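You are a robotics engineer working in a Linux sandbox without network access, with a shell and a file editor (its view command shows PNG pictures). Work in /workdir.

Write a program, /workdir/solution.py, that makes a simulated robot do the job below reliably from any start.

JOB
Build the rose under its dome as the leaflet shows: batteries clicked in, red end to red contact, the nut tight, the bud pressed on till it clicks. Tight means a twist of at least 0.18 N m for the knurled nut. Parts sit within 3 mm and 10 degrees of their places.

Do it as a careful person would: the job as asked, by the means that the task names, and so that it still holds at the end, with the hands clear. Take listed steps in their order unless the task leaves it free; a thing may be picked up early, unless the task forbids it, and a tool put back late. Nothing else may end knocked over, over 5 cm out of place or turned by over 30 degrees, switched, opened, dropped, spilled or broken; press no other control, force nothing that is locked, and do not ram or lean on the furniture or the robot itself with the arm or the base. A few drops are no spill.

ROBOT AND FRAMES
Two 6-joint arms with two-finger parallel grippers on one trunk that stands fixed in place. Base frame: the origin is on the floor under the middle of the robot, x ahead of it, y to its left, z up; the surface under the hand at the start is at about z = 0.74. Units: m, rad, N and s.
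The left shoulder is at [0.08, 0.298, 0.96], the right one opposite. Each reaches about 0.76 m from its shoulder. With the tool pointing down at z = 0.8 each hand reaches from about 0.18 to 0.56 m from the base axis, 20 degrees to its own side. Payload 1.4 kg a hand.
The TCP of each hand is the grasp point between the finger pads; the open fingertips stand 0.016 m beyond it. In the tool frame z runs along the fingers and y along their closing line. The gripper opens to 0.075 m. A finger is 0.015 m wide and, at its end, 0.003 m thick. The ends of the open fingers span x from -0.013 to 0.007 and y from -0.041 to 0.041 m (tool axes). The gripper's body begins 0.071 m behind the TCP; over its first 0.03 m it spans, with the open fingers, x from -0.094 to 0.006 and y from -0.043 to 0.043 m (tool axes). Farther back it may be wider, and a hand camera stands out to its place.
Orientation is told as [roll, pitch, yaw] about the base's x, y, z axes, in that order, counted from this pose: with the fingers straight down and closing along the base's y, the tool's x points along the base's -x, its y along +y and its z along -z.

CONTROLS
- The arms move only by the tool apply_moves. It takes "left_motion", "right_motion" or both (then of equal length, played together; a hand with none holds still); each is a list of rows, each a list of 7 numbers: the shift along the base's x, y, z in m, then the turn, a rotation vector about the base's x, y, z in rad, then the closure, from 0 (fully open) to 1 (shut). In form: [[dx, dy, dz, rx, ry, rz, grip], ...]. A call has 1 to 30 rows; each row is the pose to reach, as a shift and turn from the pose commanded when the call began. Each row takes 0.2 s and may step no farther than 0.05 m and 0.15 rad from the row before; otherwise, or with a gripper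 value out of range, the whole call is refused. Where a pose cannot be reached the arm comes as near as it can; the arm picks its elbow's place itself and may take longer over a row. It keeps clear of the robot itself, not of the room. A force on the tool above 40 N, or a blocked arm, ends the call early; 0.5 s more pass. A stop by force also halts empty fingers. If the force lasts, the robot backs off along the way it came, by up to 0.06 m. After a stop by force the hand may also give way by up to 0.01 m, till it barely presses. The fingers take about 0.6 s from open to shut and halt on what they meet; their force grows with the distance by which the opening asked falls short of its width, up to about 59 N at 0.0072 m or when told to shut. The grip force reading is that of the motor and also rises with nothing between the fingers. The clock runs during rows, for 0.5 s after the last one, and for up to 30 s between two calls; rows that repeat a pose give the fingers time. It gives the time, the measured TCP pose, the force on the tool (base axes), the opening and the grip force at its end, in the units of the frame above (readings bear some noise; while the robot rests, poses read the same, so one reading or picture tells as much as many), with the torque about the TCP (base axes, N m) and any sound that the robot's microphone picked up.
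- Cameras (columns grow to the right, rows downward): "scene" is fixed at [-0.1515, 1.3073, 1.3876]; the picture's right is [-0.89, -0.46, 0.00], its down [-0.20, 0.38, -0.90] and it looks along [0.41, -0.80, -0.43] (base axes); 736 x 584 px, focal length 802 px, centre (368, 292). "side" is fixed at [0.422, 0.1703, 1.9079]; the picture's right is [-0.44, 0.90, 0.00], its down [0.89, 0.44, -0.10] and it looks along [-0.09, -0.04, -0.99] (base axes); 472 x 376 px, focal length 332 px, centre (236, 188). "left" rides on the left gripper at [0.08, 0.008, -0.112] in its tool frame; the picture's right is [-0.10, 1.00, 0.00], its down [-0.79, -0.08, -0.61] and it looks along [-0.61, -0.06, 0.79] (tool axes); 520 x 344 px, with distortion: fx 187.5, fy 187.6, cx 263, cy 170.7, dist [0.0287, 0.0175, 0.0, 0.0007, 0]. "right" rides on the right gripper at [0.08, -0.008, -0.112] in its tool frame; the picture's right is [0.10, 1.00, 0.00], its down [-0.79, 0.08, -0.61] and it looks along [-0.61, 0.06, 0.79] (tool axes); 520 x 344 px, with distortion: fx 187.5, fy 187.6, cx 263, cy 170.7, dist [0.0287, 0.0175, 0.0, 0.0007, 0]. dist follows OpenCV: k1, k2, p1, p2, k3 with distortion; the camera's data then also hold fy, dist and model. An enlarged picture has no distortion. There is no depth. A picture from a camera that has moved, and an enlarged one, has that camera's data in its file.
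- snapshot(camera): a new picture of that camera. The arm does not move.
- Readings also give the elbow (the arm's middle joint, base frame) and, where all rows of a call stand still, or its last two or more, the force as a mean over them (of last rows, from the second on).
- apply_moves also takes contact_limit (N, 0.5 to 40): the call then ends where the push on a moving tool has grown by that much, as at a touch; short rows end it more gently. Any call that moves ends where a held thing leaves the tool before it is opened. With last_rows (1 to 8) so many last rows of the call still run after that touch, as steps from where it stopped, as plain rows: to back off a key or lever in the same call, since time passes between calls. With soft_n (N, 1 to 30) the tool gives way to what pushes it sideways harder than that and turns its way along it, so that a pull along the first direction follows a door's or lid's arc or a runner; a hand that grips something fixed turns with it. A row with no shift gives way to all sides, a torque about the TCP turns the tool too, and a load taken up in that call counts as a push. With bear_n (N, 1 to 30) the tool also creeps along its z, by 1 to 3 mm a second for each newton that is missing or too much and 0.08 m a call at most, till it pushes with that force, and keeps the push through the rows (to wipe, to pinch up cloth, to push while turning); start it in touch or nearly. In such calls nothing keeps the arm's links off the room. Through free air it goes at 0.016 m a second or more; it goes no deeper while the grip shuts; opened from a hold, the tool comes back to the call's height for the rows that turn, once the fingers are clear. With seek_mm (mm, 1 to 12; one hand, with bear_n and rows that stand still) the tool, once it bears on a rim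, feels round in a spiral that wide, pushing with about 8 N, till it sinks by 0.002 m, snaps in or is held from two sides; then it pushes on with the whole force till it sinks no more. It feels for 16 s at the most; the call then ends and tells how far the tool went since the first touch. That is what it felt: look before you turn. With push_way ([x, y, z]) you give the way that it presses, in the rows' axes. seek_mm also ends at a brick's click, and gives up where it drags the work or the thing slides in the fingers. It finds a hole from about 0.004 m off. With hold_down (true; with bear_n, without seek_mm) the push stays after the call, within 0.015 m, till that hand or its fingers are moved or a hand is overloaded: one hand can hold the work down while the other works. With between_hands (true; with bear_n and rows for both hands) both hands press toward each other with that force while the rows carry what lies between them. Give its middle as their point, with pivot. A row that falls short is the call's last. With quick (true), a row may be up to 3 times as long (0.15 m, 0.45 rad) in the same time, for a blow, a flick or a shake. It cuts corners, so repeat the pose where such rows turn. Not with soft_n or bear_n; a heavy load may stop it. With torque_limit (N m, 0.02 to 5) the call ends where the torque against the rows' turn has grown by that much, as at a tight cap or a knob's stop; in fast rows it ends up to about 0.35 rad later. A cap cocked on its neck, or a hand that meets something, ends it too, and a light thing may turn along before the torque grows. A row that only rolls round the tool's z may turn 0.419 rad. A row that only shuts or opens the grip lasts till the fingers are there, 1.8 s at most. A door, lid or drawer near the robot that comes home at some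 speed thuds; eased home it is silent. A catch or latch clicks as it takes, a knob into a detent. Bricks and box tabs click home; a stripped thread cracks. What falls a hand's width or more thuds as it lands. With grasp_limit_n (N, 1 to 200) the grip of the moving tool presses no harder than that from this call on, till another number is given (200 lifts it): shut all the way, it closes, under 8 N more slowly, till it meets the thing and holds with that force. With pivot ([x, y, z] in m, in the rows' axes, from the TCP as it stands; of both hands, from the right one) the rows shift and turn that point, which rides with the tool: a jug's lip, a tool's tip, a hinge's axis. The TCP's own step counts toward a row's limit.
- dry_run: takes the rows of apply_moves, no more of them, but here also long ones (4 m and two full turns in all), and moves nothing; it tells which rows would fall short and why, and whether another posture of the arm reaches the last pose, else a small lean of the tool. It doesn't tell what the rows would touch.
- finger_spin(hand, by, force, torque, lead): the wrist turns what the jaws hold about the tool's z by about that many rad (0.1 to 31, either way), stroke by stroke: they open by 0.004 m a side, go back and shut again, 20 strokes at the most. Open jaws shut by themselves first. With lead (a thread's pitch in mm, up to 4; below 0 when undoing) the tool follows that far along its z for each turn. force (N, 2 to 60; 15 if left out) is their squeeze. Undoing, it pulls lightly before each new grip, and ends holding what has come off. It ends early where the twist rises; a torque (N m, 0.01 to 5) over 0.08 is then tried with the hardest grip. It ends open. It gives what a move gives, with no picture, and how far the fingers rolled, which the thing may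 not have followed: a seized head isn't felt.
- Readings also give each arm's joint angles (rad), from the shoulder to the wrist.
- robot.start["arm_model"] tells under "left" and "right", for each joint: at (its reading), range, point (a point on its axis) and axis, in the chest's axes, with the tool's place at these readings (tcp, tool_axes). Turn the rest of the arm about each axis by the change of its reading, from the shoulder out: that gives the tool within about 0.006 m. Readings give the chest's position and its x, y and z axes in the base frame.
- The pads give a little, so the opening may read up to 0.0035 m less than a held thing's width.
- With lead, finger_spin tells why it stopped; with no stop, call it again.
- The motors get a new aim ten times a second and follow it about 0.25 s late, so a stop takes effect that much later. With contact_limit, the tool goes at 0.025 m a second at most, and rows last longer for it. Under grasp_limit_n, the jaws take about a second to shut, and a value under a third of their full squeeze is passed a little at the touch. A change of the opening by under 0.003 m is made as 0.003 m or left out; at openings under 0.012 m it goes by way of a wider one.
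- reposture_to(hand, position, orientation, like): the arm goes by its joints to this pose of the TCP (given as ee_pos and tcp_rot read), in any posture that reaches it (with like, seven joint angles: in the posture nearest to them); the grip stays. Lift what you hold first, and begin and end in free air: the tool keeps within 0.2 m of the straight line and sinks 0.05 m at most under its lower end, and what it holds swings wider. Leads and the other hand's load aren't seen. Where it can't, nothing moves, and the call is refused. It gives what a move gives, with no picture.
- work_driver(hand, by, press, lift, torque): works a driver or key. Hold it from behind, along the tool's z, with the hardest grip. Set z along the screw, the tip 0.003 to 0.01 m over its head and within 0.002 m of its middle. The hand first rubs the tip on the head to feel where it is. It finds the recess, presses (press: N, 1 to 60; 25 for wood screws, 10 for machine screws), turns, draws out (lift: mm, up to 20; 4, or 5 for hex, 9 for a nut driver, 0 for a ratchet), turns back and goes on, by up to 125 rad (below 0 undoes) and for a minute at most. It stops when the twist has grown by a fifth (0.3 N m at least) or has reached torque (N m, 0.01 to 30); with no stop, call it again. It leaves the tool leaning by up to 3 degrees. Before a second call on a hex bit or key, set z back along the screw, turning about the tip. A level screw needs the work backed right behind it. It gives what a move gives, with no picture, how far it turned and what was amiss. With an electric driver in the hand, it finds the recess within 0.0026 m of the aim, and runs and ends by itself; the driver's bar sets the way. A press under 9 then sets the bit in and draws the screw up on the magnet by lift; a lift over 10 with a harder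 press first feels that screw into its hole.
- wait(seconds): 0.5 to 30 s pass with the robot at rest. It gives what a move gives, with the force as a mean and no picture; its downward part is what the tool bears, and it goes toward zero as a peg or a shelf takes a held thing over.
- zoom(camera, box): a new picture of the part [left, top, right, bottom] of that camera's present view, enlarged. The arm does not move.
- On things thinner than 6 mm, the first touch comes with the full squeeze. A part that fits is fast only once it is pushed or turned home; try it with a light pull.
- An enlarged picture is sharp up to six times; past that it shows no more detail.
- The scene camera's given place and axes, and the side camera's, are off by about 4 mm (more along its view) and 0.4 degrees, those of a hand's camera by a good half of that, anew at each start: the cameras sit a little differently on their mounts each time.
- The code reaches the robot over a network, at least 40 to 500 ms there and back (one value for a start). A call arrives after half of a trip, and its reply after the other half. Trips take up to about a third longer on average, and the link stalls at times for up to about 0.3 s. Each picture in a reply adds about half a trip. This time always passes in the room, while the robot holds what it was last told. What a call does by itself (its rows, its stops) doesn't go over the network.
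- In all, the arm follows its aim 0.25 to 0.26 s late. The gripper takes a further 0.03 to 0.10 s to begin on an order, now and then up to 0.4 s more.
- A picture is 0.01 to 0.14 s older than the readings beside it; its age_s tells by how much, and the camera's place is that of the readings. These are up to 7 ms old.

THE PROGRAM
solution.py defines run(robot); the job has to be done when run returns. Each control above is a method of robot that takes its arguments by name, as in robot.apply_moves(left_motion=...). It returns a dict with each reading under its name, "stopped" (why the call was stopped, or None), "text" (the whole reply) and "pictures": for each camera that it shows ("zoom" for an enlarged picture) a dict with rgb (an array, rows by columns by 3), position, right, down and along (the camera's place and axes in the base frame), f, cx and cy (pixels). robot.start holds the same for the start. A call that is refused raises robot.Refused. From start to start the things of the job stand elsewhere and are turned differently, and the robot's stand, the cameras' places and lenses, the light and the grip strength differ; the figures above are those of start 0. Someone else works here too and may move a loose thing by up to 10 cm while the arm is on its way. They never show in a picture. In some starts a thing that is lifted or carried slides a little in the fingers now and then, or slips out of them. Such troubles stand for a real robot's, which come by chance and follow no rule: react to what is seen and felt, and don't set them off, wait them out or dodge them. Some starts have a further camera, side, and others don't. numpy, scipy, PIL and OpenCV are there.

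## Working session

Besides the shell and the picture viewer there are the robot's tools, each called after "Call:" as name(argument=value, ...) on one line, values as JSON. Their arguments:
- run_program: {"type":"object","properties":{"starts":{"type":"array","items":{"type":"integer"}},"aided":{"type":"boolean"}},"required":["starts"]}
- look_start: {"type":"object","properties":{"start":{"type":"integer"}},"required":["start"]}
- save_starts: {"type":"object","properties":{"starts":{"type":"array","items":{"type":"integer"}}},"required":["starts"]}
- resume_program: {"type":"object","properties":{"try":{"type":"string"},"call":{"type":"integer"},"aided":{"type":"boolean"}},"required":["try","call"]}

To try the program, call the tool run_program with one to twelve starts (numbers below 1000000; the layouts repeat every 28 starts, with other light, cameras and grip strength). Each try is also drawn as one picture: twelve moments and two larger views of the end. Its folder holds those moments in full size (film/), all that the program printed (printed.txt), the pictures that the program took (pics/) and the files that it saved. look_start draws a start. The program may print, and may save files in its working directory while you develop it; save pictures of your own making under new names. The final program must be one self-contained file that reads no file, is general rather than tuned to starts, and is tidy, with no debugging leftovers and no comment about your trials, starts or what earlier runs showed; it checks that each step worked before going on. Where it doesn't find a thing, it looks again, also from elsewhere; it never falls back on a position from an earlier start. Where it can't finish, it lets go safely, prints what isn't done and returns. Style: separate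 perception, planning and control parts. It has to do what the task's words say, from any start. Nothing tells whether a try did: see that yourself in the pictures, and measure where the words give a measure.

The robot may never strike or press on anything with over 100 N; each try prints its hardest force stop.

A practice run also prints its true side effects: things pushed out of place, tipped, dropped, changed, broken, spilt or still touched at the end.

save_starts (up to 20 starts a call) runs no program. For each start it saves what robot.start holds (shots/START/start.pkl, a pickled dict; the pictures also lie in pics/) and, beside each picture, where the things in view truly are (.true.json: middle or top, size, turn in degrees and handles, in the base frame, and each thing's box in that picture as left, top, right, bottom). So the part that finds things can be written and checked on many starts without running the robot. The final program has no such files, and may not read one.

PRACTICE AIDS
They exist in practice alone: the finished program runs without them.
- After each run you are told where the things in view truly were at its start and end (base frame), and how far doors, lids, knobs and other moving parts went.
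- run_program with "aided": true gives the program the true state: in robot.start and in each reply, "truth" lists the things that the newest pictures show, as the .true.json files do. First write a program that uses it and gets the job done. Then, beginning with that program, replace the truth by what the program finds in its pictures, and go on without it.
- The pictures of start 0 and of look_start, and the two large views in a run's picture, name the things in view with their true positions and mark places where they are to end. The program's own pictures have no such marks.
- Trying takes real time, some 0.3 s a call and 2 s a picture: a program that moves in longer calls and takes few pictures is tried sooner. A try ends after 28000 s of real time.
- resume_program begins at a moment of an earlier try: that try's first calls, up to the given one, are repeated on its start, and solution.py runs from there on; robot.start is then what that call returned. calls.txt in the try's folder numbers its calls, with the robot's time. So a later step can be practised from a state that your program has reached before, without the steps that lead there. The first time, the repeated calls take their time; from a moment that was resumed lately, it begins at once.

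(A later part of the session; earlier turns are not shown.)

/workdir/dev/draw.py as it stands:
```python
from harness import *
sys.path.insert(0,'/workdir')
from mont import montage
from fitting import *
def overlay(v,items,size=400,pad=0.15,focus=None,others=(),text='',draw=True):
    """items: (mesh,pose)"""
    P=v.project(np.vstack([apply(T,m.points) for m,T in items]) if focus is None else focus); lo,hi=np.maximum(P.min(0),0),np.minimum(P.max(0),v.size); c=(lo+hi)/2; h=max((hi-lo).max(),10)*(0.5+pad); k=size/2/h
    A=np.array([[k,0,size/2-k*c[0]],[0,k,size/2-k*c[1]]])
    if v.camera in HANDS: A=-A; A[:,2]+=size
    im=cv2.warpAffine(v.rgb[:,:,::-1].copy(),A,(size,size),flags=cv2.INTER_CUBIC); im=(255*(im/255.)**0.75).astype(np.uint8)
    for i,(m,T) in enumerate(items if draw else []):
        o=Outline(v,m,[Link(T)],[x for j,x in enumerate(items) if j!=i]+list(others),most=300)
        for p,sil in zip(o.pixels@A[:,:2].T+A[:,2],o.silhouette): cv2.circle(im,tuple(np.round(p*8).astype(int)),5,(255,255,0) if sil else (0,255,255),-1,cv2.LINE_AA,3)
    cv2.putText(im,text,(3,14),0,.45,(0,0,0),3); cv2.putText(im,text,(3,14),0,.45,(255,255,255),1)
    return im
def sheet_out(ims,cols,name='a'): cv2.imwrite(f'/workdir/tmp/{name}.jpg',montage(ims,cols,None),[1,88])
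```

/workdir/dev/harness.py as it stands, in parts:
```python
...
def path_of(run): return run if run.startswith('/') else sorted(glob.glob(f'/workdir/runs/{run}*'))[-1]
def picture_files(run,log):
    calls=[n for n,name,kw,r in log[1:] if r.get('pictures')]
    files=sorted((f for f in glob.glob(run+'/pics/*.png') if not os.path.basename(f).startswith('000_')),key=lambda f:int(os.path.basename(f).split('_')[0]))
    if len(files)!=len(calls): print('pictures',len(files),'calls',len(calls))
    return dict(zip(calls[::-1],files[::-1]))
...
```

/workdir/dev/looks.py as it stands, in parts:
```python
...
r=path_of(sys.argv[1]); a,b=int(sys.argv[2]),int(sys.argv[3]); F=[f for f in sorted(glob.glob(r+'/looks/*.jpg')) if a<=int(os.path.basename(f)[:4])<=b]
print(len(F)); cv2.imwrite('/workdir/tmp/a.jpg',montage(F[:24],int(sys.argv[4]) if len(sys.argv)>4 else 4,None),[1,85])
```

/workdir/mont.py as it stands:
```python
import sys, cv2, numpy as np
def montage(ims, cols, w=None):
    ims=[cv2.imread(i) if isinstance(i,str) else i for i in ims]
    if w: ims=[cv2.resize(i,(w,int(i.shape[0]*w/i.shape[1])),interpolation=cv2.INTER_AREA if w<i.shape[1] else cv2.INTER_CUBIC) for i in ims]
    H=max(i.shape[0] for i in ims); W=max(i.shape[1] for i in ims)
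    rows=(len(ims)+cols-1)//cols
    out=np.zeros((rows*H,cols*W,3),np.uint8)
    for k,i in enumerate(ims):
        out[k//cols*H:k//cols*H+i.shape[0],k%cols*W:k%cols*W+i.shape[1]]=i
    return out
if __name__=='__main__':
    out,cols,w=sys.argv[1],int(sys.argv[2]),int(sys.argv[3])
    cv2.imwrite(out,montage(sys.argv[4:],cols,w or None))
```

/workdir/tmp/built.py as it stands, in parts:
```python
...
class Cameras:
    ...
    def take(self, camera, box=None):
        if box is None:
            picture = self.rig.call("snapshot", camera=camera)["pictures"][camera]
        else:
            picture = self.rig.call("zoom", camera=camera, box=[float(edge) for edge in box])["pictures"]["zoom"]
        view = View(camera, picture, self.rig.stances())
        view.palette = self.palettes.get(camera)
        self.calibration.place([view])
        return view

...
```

View /workdir/runs/042_start119/film.png

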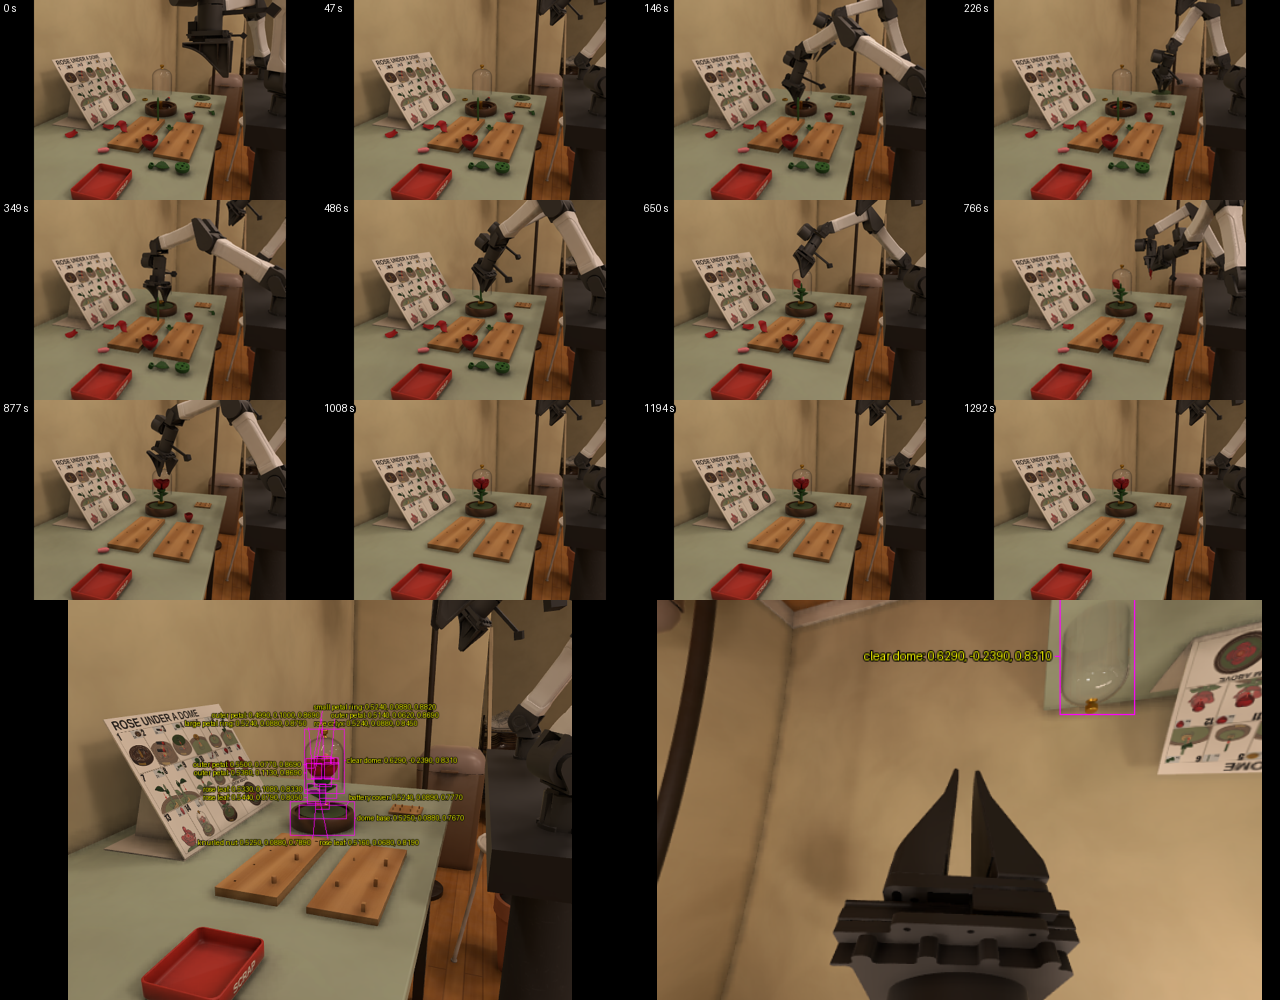

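```bash
cd /workdir/dev; cat > pics.py <<'E'
"""pics.py RUN a b cols: the program's pictures between two calls (works without notes)"""
from draw import *
r=path_of(sys.argv[1]); a,b=int(sys.argv[2]),int(sys.argv[3])
calls=[l.split() for l in open(r+'/calls.txt') if l[0].isdigit()]
shots=[(int(c[0]),c[1]) for c in calls if c[3] in ('zoom','snapshot')]
files=sorted((f for f in glob.glob(r+'/pics/*.png') if not os.path.basename(f).startswith('000_')),key=lambda f:int(os.path.basename(f).split('_')[0]))
ims=[]
for (n,t),f in zip(shots[::-1],files[::-1]):
    if a<=n<=b:
        im=cv2.resize(cv2.imread(f),(390,260),interpolation=cv2.INTER_AREA); im=(255*(im/255.)**.7).astype(np.uint8); cv2.putText(im,f'{n} {t}s',(3,14),0,.5,(0,0,0),3); cv2.putText(im,f'{n} {t}s',(3,14),0,.5,(255,255,255),1); ims.insert(0,im)
c=int(sys.argv[4]); print(len(ims)); ims=ims[:24]; ims+=[ims[0]*0]*(-len(ims)%c)
cv2.imwrite('/workdir/tmp/a.jpg',np.vstack([np.hstack(ims[i:i+c]) for i in range(0,len(ims),c)]),[1,85])
E
awk '$2>925 && $2<1030' ../runs/042_start119/calls.txt | cut -c1-30 | sed 's/ s apply_moves//; s/ s / /' | tr '\n' ';'; python3 pics.py 042_start119 668 712 5
```

```text
696 931.4;697 931.5 zoom;698 931.6 zoom;699 933.7;700 934.7;701 936.4;702 936.5 zoom;703 936.7 zoom;704 943.2;705 944.5;706 944.8 zoom;707 945.0 zoom;708 946.6;709 948.0;710 949.4;711 951.4;712 952.4;713 954.0;714 954.0 zoom;715 954.2 zoom;716 954.3 zoom;717 960.9;718 961.0 zoom;719 961.1 zoom;720 963.0;721 964.4;722 965.4;723 967.3;724 968.5;725 970.7;726 972.0;727 973.0;728 974.5;729 974.6 zoom;730 974.8 zoom;731 980.6;732 981.4 reposture_to;733 984.1;734 984.2 zoom;735 987.8;736 987.9 zoom;737 991.3;738 996.5;739 996.5 zoom;740 1001.3;741 1001.4 zoom;742 1004.6;743 1004.7 zoom;744 1004.8 zoom;745 1008.2 snapshot;746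 1012.7 snapshot;747 1017.3;748 1017.4 zoom;749 1022.7;750 1022.8 zoom;751 1026.9;752 1027.0 zoom;17
```

View /workdir/tmp/a.jpg

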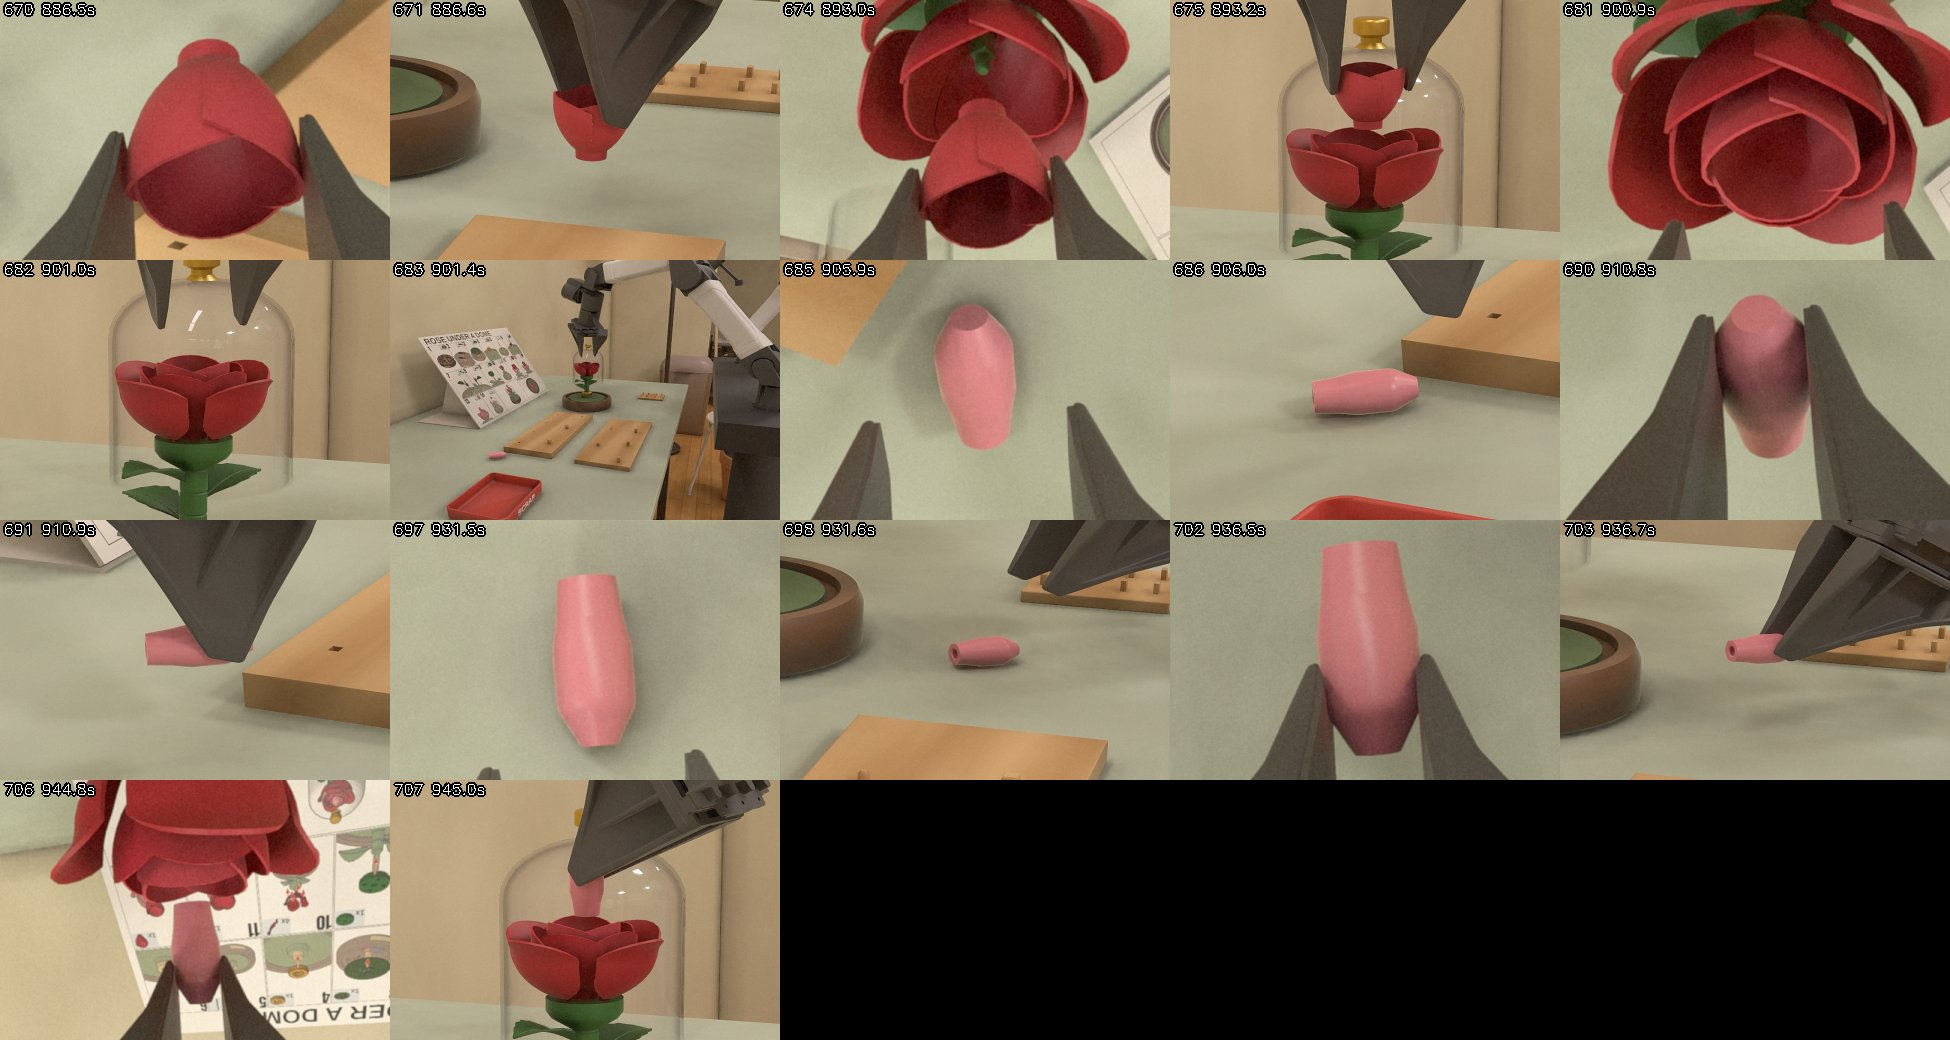

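```bash
cd /workdir/dev; python3 pics.py 042_start119 713 744 5
```

```text
13
```

View /workdir/tmp/a.jpg

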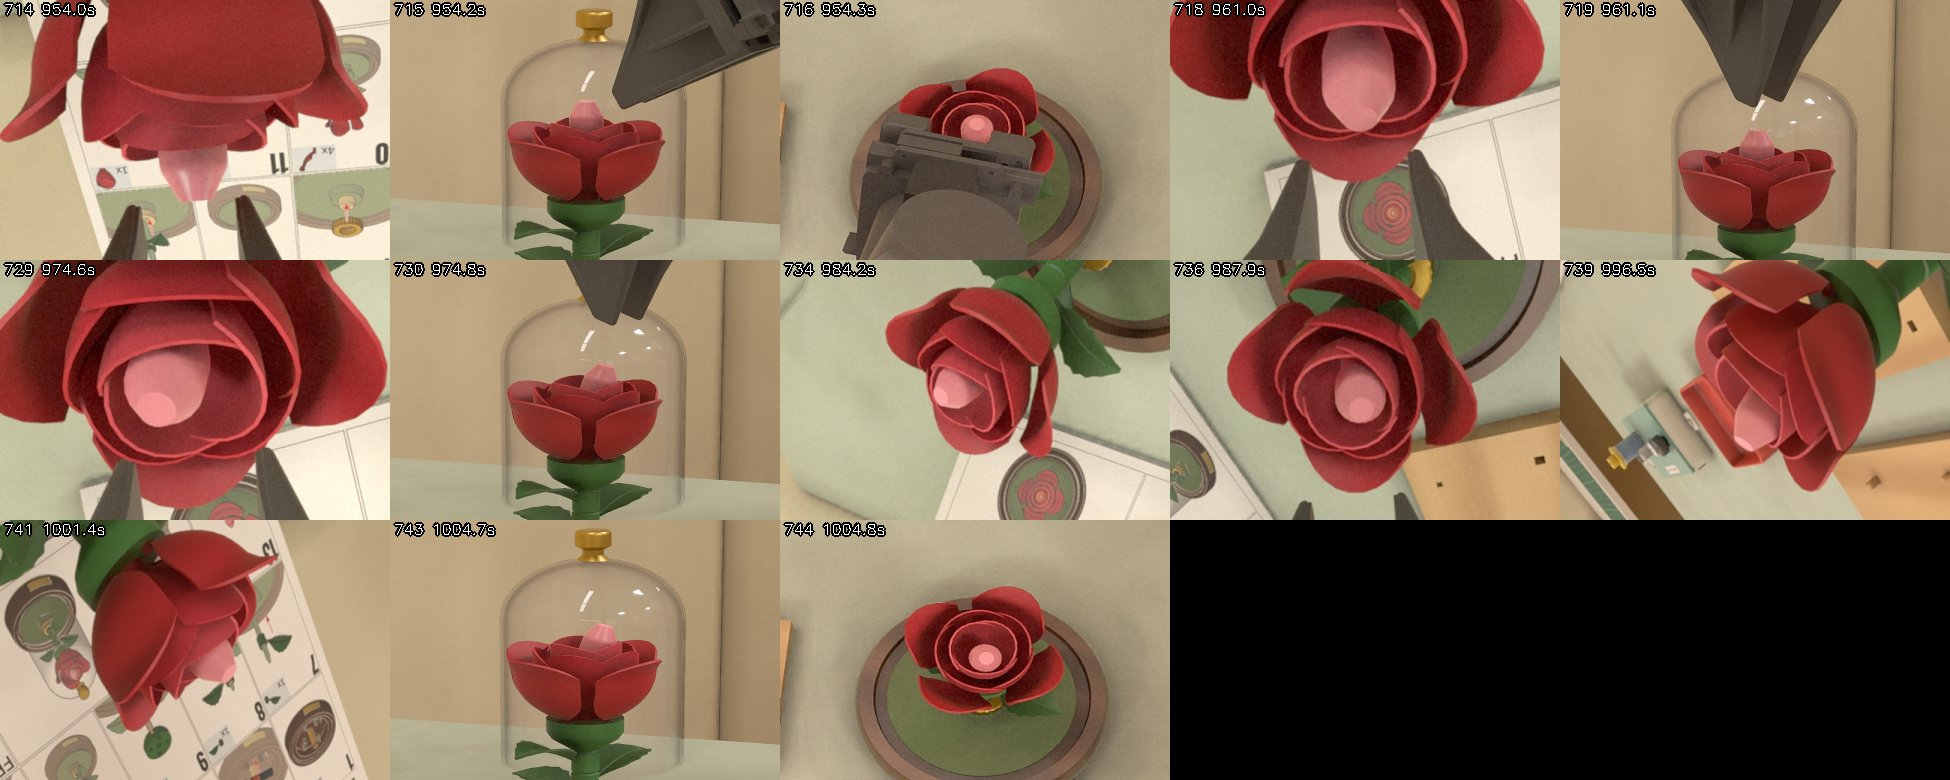

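```bash
cd /workdir; sed -n 125,204p src/grasps.py; grep -n -A8 "^def stem_shape\|^def ring_shape" src/shapes.py; sed -n 158,159p src/shapes.py; for d in runs/03[1-9]* runs/04[01]*; do [ -f $d/notes.txt ] && awk -v d=${d#runs/} '/===== small ring/{f=1} /===== bud/{if(f)print d, s; f=0} f&&/ seat /{s=s" seat"$4} f&&/lowered/{n++} f&&/poke/{s=s" POKE"$3$5} f&&/ snap /{s=s" snap"$3$(NF-1)"/"$NF} f&&/TROUBLE/{s=s" TR"} f&&/on top/{sub(/.*on top/,""); s=s" top"$0} f&&/ shut .*\[.*deg/{sub(/.*shut/,""); s=s" shut"$0} f&&/CHECK bud/{s=s" lean"$(NF-1)}' $d/notes.txt; done | cut -c1-260
```

```text
@lru_cache
def grasps_of(kind):
    every, upper = range(-180, 180, 15), range(-120, 121, 12)
    sideways = [tilt * side for tilt in range(30, 151, 12) for side in (1, -1)]
    return {
        BATTERY: lambda: across_axis(kind, 14, [(0, 4.5), (0, 3.2), (0, 2)], sideways),
        COVER: lambda: across_axis(kind, 32, [(10.5, 5), (12, 5), (14, 5)], range(-60, 61, 10)),
        NUT: lambda: across_axis(kind, 31, [(6.5, 5), (8, 5), (9.5, 5), (10, 4)], every, (0, 90)),
        STEM: lambda: (across_axis(kind, 6, [(70, 9), (90, 8), (70, 3)], upper, passes=True)
                       + across_axis(kind, 6, [(70, 9), (70, 3), (70, 1.5), (45, 1.5), (70, 0), (45, 0)], sideways)),
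        LEAF: lambda: blade_pinches() + across_axis(kind, 14, [(7, 4.5), (10, 4.5), (12.5, 4)], every,
                                                    [yaw + side for yaw in range(-45, 46, 15) for side in (0, 180)]),
        CALYX: lambda: across_axis(kind, 39, [(14, 6), (17, 5)], every, range(0, 90, 15)),
        PETAL: lambda: tab_pinches() + edge_pinches() + wall_pinches(),
        LARGE_RING: lambda: across_axis(kind, 53, [(33, 5.5), (34.5, 4)], upper, gaps=(7, 4.5)),
        SMALL_RING: lambda: across_axis(kind, 36, [(29.5, 4)], upper, gaps=(7, 4.5)),
        BUD: lambda: (across_axis(kind, 17, [(25.5, 4), (26.5, 4)], upper, passes=True)
                      + across_axis(kind, 15.5, [(10, 4), (8, 4), (7, 2.5)], sideways, places=False)),
        DOME: lambda: across_axis(kind, 23.6, [(175, 9)], range(-90, 91, 10), gaps=(10, 7)),
    }[kind]()


# ----------------------------------------------------------------------------
# Makeshift holds on a part that lies badly, for the attitudes that the arm can take there.
# ----------------------------------------------------------------------------
CELL = 1.25 * MM
DISCS = [cv2.getStructuringElement(cv2.MORPH_ELLIPSE, (size, size)) for size in (5, 9)]
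PAD = np.uint8(on_pad(*np.meshgrid(np.arange(-21, 5) * CELL, np.arange(-18, 1) * CELL)))


def tips_drop(matrix, width):
    """How far the lowest corner of the fingers' ends lies under the point between them."""
    return 5.3 * MM * abs(matrix[2, 0]) + (width / 2 + 2.4 * MM) * abs(matrix[2, 1])


def snatches(kind, part, matrices):
    """Pinches at the places where the width between the fingers changes least with an error in their place."""
    middle, grasps = apply(part, kind.mesh.middle), []
    points = apply(part, kind.mesh.scatter(max(1.1 * MM, kind.mesh.radius / 35))[0]) - middle
    half = int(kind.mesh.radius / CELL) + 10
    across, along = np.meshgrid(*[np.arange(-half, half + 1) * CELL] * 2)
    for matrix in matrices:
        local = points @ matrix
        cells = tuple(np.round(local[:, [2, 0]].T / CELL).astype(int) + half)
        sides = np.full((2, *across.shape), -1, np.float32)
        for side, way in zip(sides, (1, -1)):
            np.maximum.at(side, cells, np.float32(way * local[:, 1]))
            side[:] = cv2.dilate(side, PAD, anchor=(21, 18))
        width, tips = sides.sum(0), np.stack([across, (sides[0] - sides[1]) / 2, along], -1)
        near_loss, far_loss = (width - cv2.erode(width, disc) for disc in DISCS)
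        cost = (0.4 * near_loss + 0.15 * np.minimum(far_loss, 6 * MM)) / MM + 12 * np.hypot(across, along)
        lowest_corner = tips @ matrix[2] - tips_drop(matrix, width + 6 * MM)
        cost[(width < 0) | (width > 0.062) | (near_loss > 1.6 * MM) | (lowest_corner < points[:, 2].min() + 1.2 * MM)] = np.inf
        for _ in range(4):
            cell = np.unravel_index(cost.argmin(), cost.shape)
            pinched = local[on_pad(*(local - tips[cell] - (0, 0, CELL / 2))[:, [0, 2]].T)]
            if cost[cell] == np.inf or not len(pinched):
                break
            touches = [pinched[way * pinched[:, 1] > (way * pinched[:, 1]).max() - 0.5 * MM].mean(0) for way in (1, -1)]
            slant = (np.linalg.norm((touches[0] - touches[1])[[0, 2]]) - 2 * MM) / (width[cell] + 4 * MM)
            if slant < 0.55:
                tool = pose(middle + matrix @ (tips[cell] - TIP), matrix)
                grasps.append(Grasp(kind, inverse(part) @ tool, max(float(width[cell]), 2 * MM),
                                    cost[cell] + 5 * max(0, slant) ** 2, places=False))
            cost[np.hypot(across - across[cell], along - along[cell]) < 7 * MM] = np.inf
    return grasps


def holds_down(kind, part, matrices):
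    """The shut fingertips set on the low, open places of a flat part."""
    points, grasps = apply(part, kind.mesh.scatter(4 * MM)[0]), []
    outline = cv2.convexHull(np.float32(points[:, :2]))
    depths = np.array([cv2.pointPolygonTest(outline, np.float32(point[:2]), True) for point in points])
    spots = np.flatnonzero((depths > 7 * MM) & (points[:, 2] < points[:, 2].min() + 6 * MM))
    for matrix, spot in zip(matrices, itertools.cycle(spots)):
        tool = inverse(part) @ pose(points[spot] + (tips_drop(matrix, 0) + MM) * UP - matrix @ TIP, matrix)
        if own_surface(kind).room(moved(shifted(tool, 3 * MM * part[2, :3]), hand_balls(0.0))) > 0.5 * MM:
            grasps.append(Grasp(kind, tool, 0.0, 100 * (depths.max() - depths[spot]), gaps=(0,)))
    return grasps
47:def stem_shape():
48-    return Mesh(lathe([(0, 0), (2.4, 0), (3, 0.8), (3, 105), (2.44, 106), (0, 106)], GREEN, 8, square=range(6)),
49-                lathe([(0, 105), (2.5, 105), (2.5, 110.4), (1.5, 112), (0, 112)], GREEN, 16))
50-
51-
52-def leaf_shape():
53-    """The blade points along +x."""
54-    x = np.array([8.6, 11.8, 14.9, 18.5, 21.5, 24.9, 27.8, 29.4, 31.2, 34.5, 37.6, 40.8, 44.1, 47.2, 50.1])
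55-    half = np.array([0.5, 2.9, 6.5, 11.3, 12.1, 14.8, 13.6, 14, 14.6, 12, 11.5, 8.2, 6.4, 3.3, 0.9])
--
85:def ring_shape(lobes, height, radius, half_angle, bulge, overlap):
86-    across = np.linspace(-1, 1, 7)
87-    t = np.linspace(0, 1, 7)[:, None] ** 1.3 * (1 - 0.2 * across ** 2)
88-    out = (7.5 + (radius - 7.5) * np.sin(t * np.pi / 2) + 4 * t * (1 - t) * bulge * (1.85 - 1.7 * t)
89-           + across * (overlap + (1 - overlap) * t))
90-    angle = half_angle * DEG * across
91-    wall = np.stack([out * np.cos(angle), out * np.sin(angle), 5.3 + (height - 5.3) * t], -1)
92-    hub = lathe([(4.47, 0), (7.5, 0), (7.5, 10), (4.47, 10)], RED, 16, True)
93-    return Mesh(hub, *[sheet(wall, 1, RED).at(at(yaw=360 * k / lobes)) for k in range(lobes)])
BUD = Kind("bud", Mesh(lathe([(0, 7), (2.6, 7), (2.6, 0.8), (3.4, 0), (6.2, 0), (6.9, 6), (8.5, 14), (8.5, 25.7),
                              (4, 34), (0, 34)], PINK, 20)), PINK, 0, [(90, 0), (0, 0)])
031_start29  seat73.4 lean0 POKEright21.0 top [2.1 -0.2 6.1 1deg] lean0
031_start30  seat60.8 snap16snap/66.1 lean0
033_start32  TR seat60.2 lean0 POKEright11.0 top [1.8 1.3 0.5 0deg] snap16True/42.3 lean0
033_start34  seat59.4 lean1 POKEright21.0 top [0.5 -0.1 0.5 0deg] snap16True/62.6 lean0
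033_start37  seat61.1 snap16True/78.6 lean0
034_start41  seat73.0 lean0 POKEright16.0 top [-1.1 -0.8 -1.6 0deg] shut 14.6 [-1.1 -0.7 -1.7 0deg] snap16True/57.0 lean0
034_start44  seat60.0 snap16True/80.2 lean0
034_start63  seat60.7 lean0 POKEleft21.0 top [-1.2 0.0 -0.4 0deg] shut 14.8 [-1.6 1.0 0.3 0deg] snap16True/70.5 lean0
034_start64  seat12.8 snap16False/65.2 snap21True/85.8 lean0
035_start38  seat61.1 lean1 POKEright11.0 top [-0.1 0.1 -0.2 0deg] shut 14.7 [0.2 0.0 -0.3 0deg] snap16True/42.9 lean1
035_start40  seat60.7 lean0 POKEright11.0 top [-0.9 -0.5 -2.1 0deg] shut 14.5 [-0.4 0.2 -2.2 0deg] snap16True/49.9 lean0
035_start42  seat25.1 snap16True/61.6 lean1
035_start87  seat36.8 lean0 POKEright36.0 top [-0.3 1.1 2.4 0deg] shut 14.5 [0.8 -0.4 2.4 1deg] snap16True/115.6 lean1
035_start89  seat73.1 lean1 POKEright6.0 top [-0.0 0.1 0.4 0deg] shut 14.7 [-0.2 0.1 0.1 0deg] snap16False/28.5 snap21True/37.4 lean1
036_start43  seat73.4 snap16True/80.9 lean1
036_start46  seat74.8 snap16False/86.6 lean1 POKEright11.0 top [0.5 -0.0 0.6 0deg] shut 14.6 [0.6 -0.0 0.6 0deg] snap16True/47.2 lean0
036_start48  seat60.2 lean0 POKEleft16.0 top [-1.1 -0.9 -1.0 0deg] shut 14.6 [-0.9 -0.8 -1.3 0deg] snap16True/59.0 lean1
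036_start49  TR TR seat60.5 snap16True/61.0 lean0
040_start52  seat73.1 lean0 POKEright11.0 top [0.9 -0.4 0.8 0deg] shut 14.4 [1.0 -0.5 0.8 0deg] snap16True/49.4 lean0
040_start53  seat14.2 snap16False/51.1 snap21True/67.0 lean3
040_start54  seat59.5 lean1 POKEright11.0 top [-0.6 -0.1 0.8 0deg] shut 14.4 [-0.7 0.7 0.2 0deg] snap16True/51.2 lean0
040_start55  seat72.9 lean0 POKEright11.0 top [0.3 0.0 0.9 0deg] shut 14.4 [0.5 0.9 0.1 0deg] snap16True/46.8 lean0
040_start56  seat12.6 snap16True/48.3 lean0
041_start103  seat17.1 snap16True/44.1 lean0
041_start115  seat84.5 TR seat83.7 TR seat83.5 TR seat59.2 lean1 POKEright36.0 top [-0.2 1.4 -1.0 0deg] shut 14.8 [-0.5 1.3 -0.1 0deg] snap16True/117.9 lean1
041_start117  seat72.4 lean0 POKEright6.0 top [-0.0 0.0 -0.3 0deg] shut 14.5 [0.1 -0.5 -1.0 0deg] snap16False/26.8 snap21True/35.1 lean0
041_start129  seat12.6 snap16True/53.5 lean1
041_start58  seat60.3 lean0 POKEright11.0 top [-0.2 -0.9 -0.7 0deg] shut 14.8 [0.3 -0.7 -1.3 0deg] snap16True/44.8 lean1
041_start60  seat60.8 lean0 POKEright11.0 top [0.6 0.5 -0.6 0deg] shut 14.7 [0.5 0.4 -0.7 0deg] snap16False/41.2 snap21True/54.1 lean0
041_start62  seat25.6 snap16False/73.5 snap21True/95.8 lean2
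041_start65  seat23.7 snap16True/67.8 lean1
041_start95  seat72.8 lean0 POKEright11.0 top [0.4 -0.2 1.6 0deg] shut 14.3 [0.3 -0.3 1.3 0deg] snap16True/50.1 lean1
```

```bash
cd /workdir/dev; tail -150 ../runs/042_start68/calls.txt | head -110 | cut -c1-30 | sed 's/ s apply_moves//; s/ s / /' | tr '\n' ';'; python3 pics.py 042_start68 812 880 5
```

```text
818 1199.4 zoom;819 1199.7 zoom;820 1202.5;821 1202.7 zoom;822 1203.0 zoom;823 1205.1;824 1205.3 zoom;825 1205.6 zoom;826 1208.6;827 1208.8 zoom;828 1209.0 zoom;829 1212.1;830 1212.3 zoom;831 1212.6 zoom;832 1216.0;833 1216.2 zoom;834 1216.5 zoom;835 1219.2;836 1219.4 zoom;837 1219.7 zoom;838 1222.5;839 1222.7 zoom;840 1223.0 zoom;841 1226.4;842 1226.6 zoom;843 1226.9 zoom;844 1227.2 zoom;845 1227.6 zoom;846 1227.9 zoom;847 1228.2 zoom;848 1228.5 zoom;849 1228.8 zoom;850 1229.1 zoom;851 1229.4 zoom;852 1237.4;853 1237.6 zoom;854 1237.9 zoom;855 1240.0;856 1241.6;857 1243.5;858 1243.7 zoom;859 1244.0 zoom;860 1253.1;861 1255.0;862 1256.7;863 1258.3;864 1263.1;865 1263.3 zoom;866 1263.6 zoom;867 1265.7;868 1266.8;869 1268.7;870 1268.9 zoom;871 1269.2 zoom;872 1275.7;873 1277.2;874 1281.7;875 1281.9 zoom;876 1282.2 zoom;877 1282.5 zoom;878 1284.6;879 1286.7;880 1287.8;881 1289.5;882 1289.7 zoom;883 1290.0 zoom;884 1290.3 zoom;885 1296.3;886 1296.5 zoom;887 1296.8 zoom;888 1297.1 zoom;889 1299.2;890 1300.7;891 1301.8;892 1303.9;893 1305.3;894 1306.7;895 1308.4;896 1308.6 zoom;897 1308.9 zoom;898 1309.2 zoom;899 1309.8 snapshot;900 1312.6;901 1313.5 reposture_to;902 1313.7 zoom;903 1314.0 zoom;904 1316.2;905 1317.8;906 1319.8;907 1320.0 zoom;908 1320.3 zoom;909 1324.9;910 1326.9;911 1327.1 zoom;912 1327.4 zoom;913 1327.7 zoom;914 1328.0 zoom;915 1329.9;916 1332.6;917 1335.1;918 1337.8;919 1338.0 zoom;920 1338.3 zoom;921 1338.6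 zoom;922 1338.9 zoom;923 1341.2;924 1342.7;925 1344.2;926 1345.7;927 1347.2;41
```

View /workdir/tmp/a.jpg

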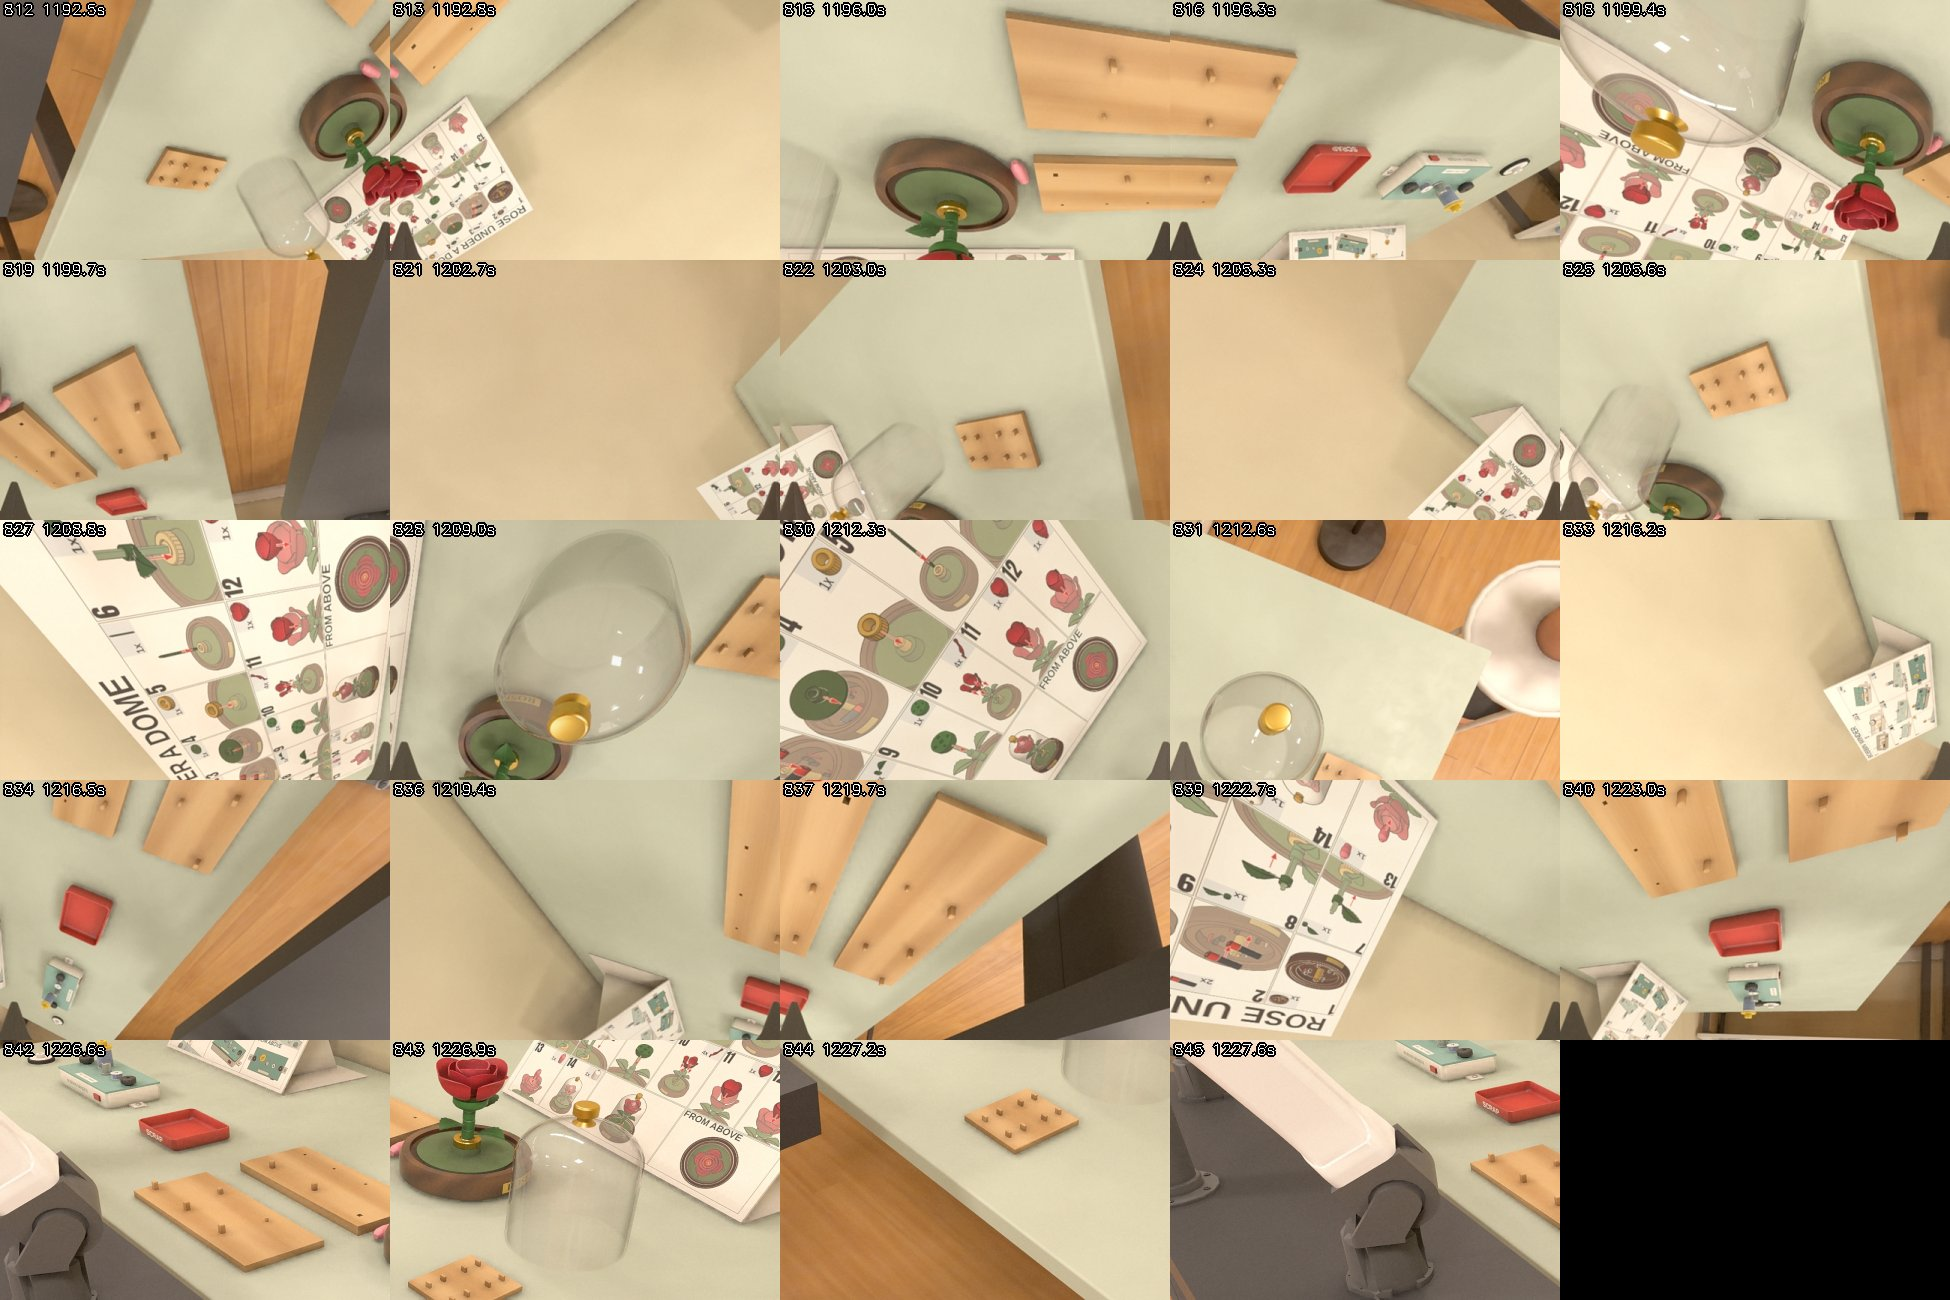

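```bash
cd /workdir/dev; awk '$1>=725 && $1<=775' ../runs/042_start68/calls.txt | cut -c1-30 | sed 's/ s apply_moves//; s/ s / /' | tr '\n' ';'; python3 pics.py 042_start68 735 768 5
```

```text
725 1049.2;726 1050.3;727 1052.3;728 1052.5 zoom;729 1052.8 zoom;730 1057.1;731 1062.0;732 1062.3 zoom;733 1062.6 zoom;734 1062.9 zoom;735 1065.2;736 1070.9;737 1072.0;738 1073.7;739 1073.9 zoom;740 1074.2 zoom;741 1080.5;742 1081.5 reposture_to;743 1081.7 zoom;744 1082.0 zoom;745 1082.3 zoom;746 1085.0;747 1086.0 reposture_to;748 1086.9 reposture_to;749 1087.1 snapshot;750 1092.3;751 1097.3;752 1102.3;753 1102.5 zoom;754 1107.8;755 1108.0 zoom;756 1112.3;757 1112.5 zoom;758 1116.6;759 1121.0;760 1121.2 zoom;761 1124.7;762 1124.9 zoom;763 1130.0;764 1130.2 zoom;765 1135.3;766 1135.5 zoom;767 1135.8 zoom;768 1139.3;769 1139.5 zoom;770 1139.8 zoom;771 1143.0;772 1143.2 zoom;773 1143.5 zoom;774 1147.2;775 1147.4 zoom;14
```

View /workdir/tmp/a.jpg

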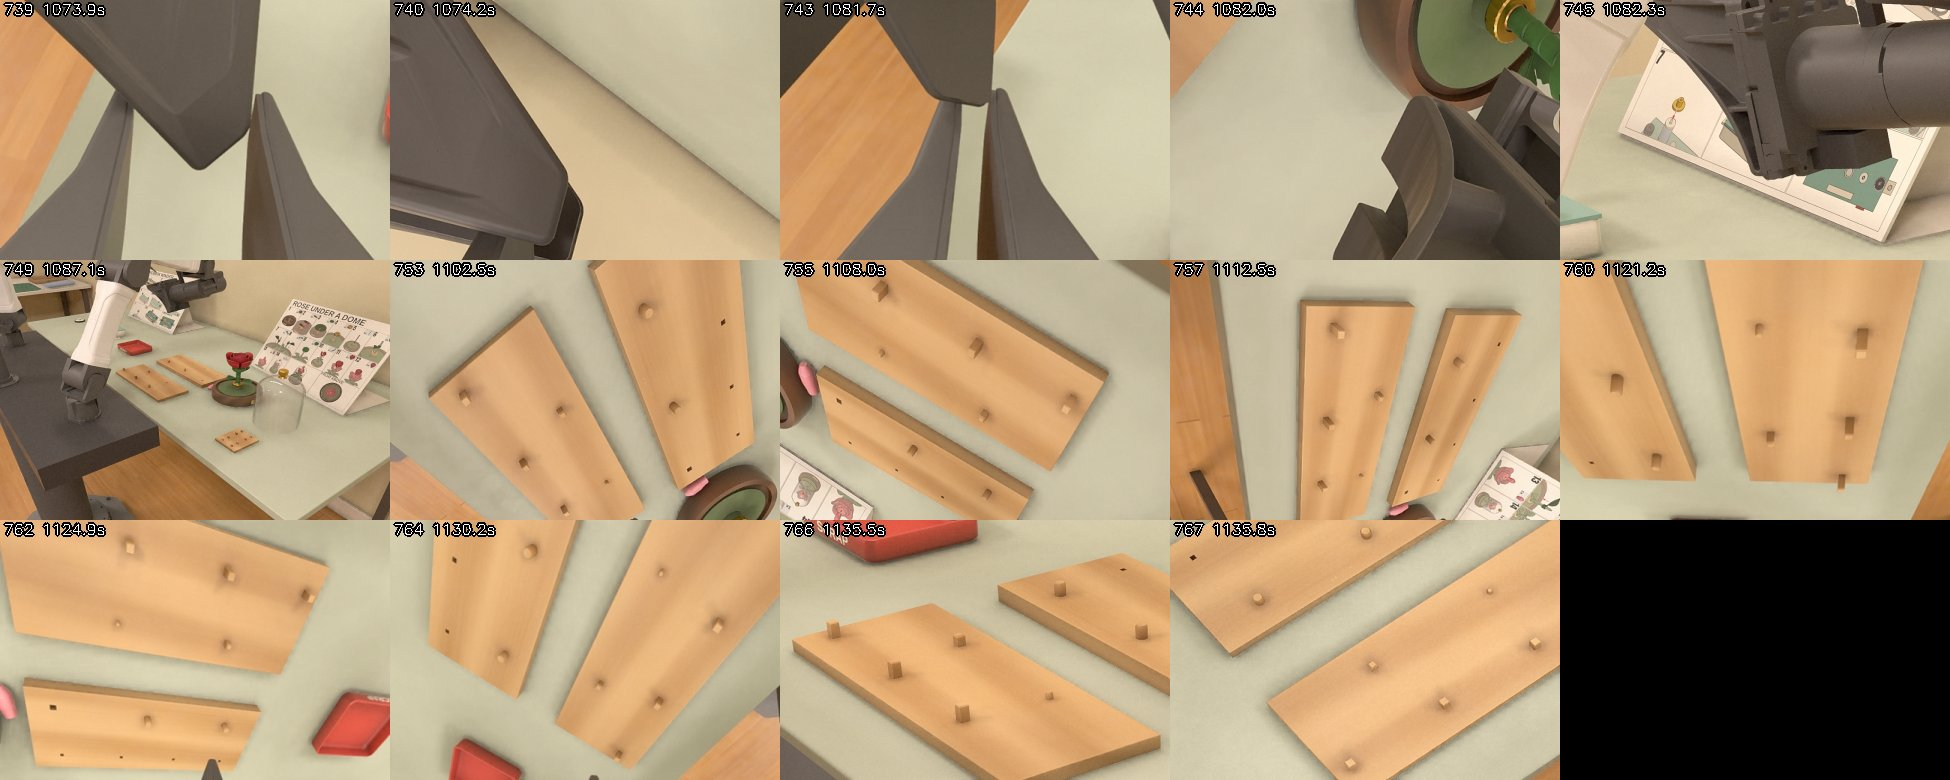

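```bash
cd /workdir/dev; python3 pics.py 042_start68 722 734 4; cd ..; for d in runs/03[1-9]* runs/04[01]*; do [ -f $d/notes.txt ] && awk -v d=${d#runs/} '/before handover/{k=$4; a=$5; s=""; n=4} n>0&&!/before handover/{ $1=""; s=s" |"$0; n--; if(n==0) print d,k,a,s}' $d/notes.txt; done | grep " bud " | cut -c1-230; cat runs/03[1-9]*/notes.txt runs/04[01]*/notes.txt | grep "before handover" | awk '{print $4}' | sort | uniq -c
```

```text
7
034_start64 bud 0.80  | at grasp [ 0.4 -1.9 -0.9] elbow 2.64 | shut 14.7 58.0 | hold bud 0.74 d[0.3 -0.4 -0.7 0deg] ri/sc | seat 1.0 12.8 0.0
035_start42 bud 0.77  | at grasp [ 1.3 -0.4 1.7] elbow 1.62 | at grasp [ 2.2 -1.4 1.1] elbow 1.62 | at grasp [0.4 0.3 1.4] elbow 1.64 | shut 14.8 55.9
035_start87 bud 0.80  | at grasp [ 0.8 -0.8 -0.7] elbow 1.56 | shut 15.0 50.3 | hold bud 0.71 d[1.9 -0.6 1.6 6deg] ri/le | stage [405. -5. 740.]
040_start53 bud 0.82  | at grasp [-1. -2.2 -1.4] elbow 1.74 | at grasp [-1. 0.2 -0.6] elbow 1.73 | shut 14.6 56.2 | hold bud 0.76 d[-1.5 -0.2 4.0 1deg] ri/le
040_start56 bud 0.73  | at grasp [-1. 0.3 -0.5] elbow 2.36 | shut 14.6 59.5 | hold bud 0.74 d[1.1 0.1 1.6 12deg] le/ri | seat 0.4 12.6 0.0
041_start103 bud 0.82  | at grasp [-0.7 -1.1 -0.7] elbow 1.78 | shut 14.8 58.3 | hold bud 0.73 d[-2.0 -0.2 4.1 5deg] ri/le | seat 0.6 17.1 0.0
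041_start129 bud 0.77  | at grasp [-1. -2.2 -1.9] elbow 1.60 | at grasp [-0.3 -1.7 0. ] elbow 1.59 | shut 14.7 51.4 | hold bud 0.78 d[1.2 -0.1 1.4 12deg] ri/le
041_start62 bud 0.77  | at grasp [-1.9 -1.8 -1.7] elbow 2.16 | at grasp [-1.1 0.3 -0.7] elbow 2.15 | shut 14.7 57.1 | hold bud 0.77 d[-0.6 -0.3 -0.5 1deg] ri/le
041_start65 bud 0.79  | at grasp [ 0.1 -0.9 -0.9] elbow 1.96 | shut 14.3 57.1 | hold bud 0.78 d[2.0 -0.4 0.1 1deg] ri/le | seat 0.7 23.7 0.0
      9 bud
      1 large
     34 leaf
    166 petal
      1 stem
```

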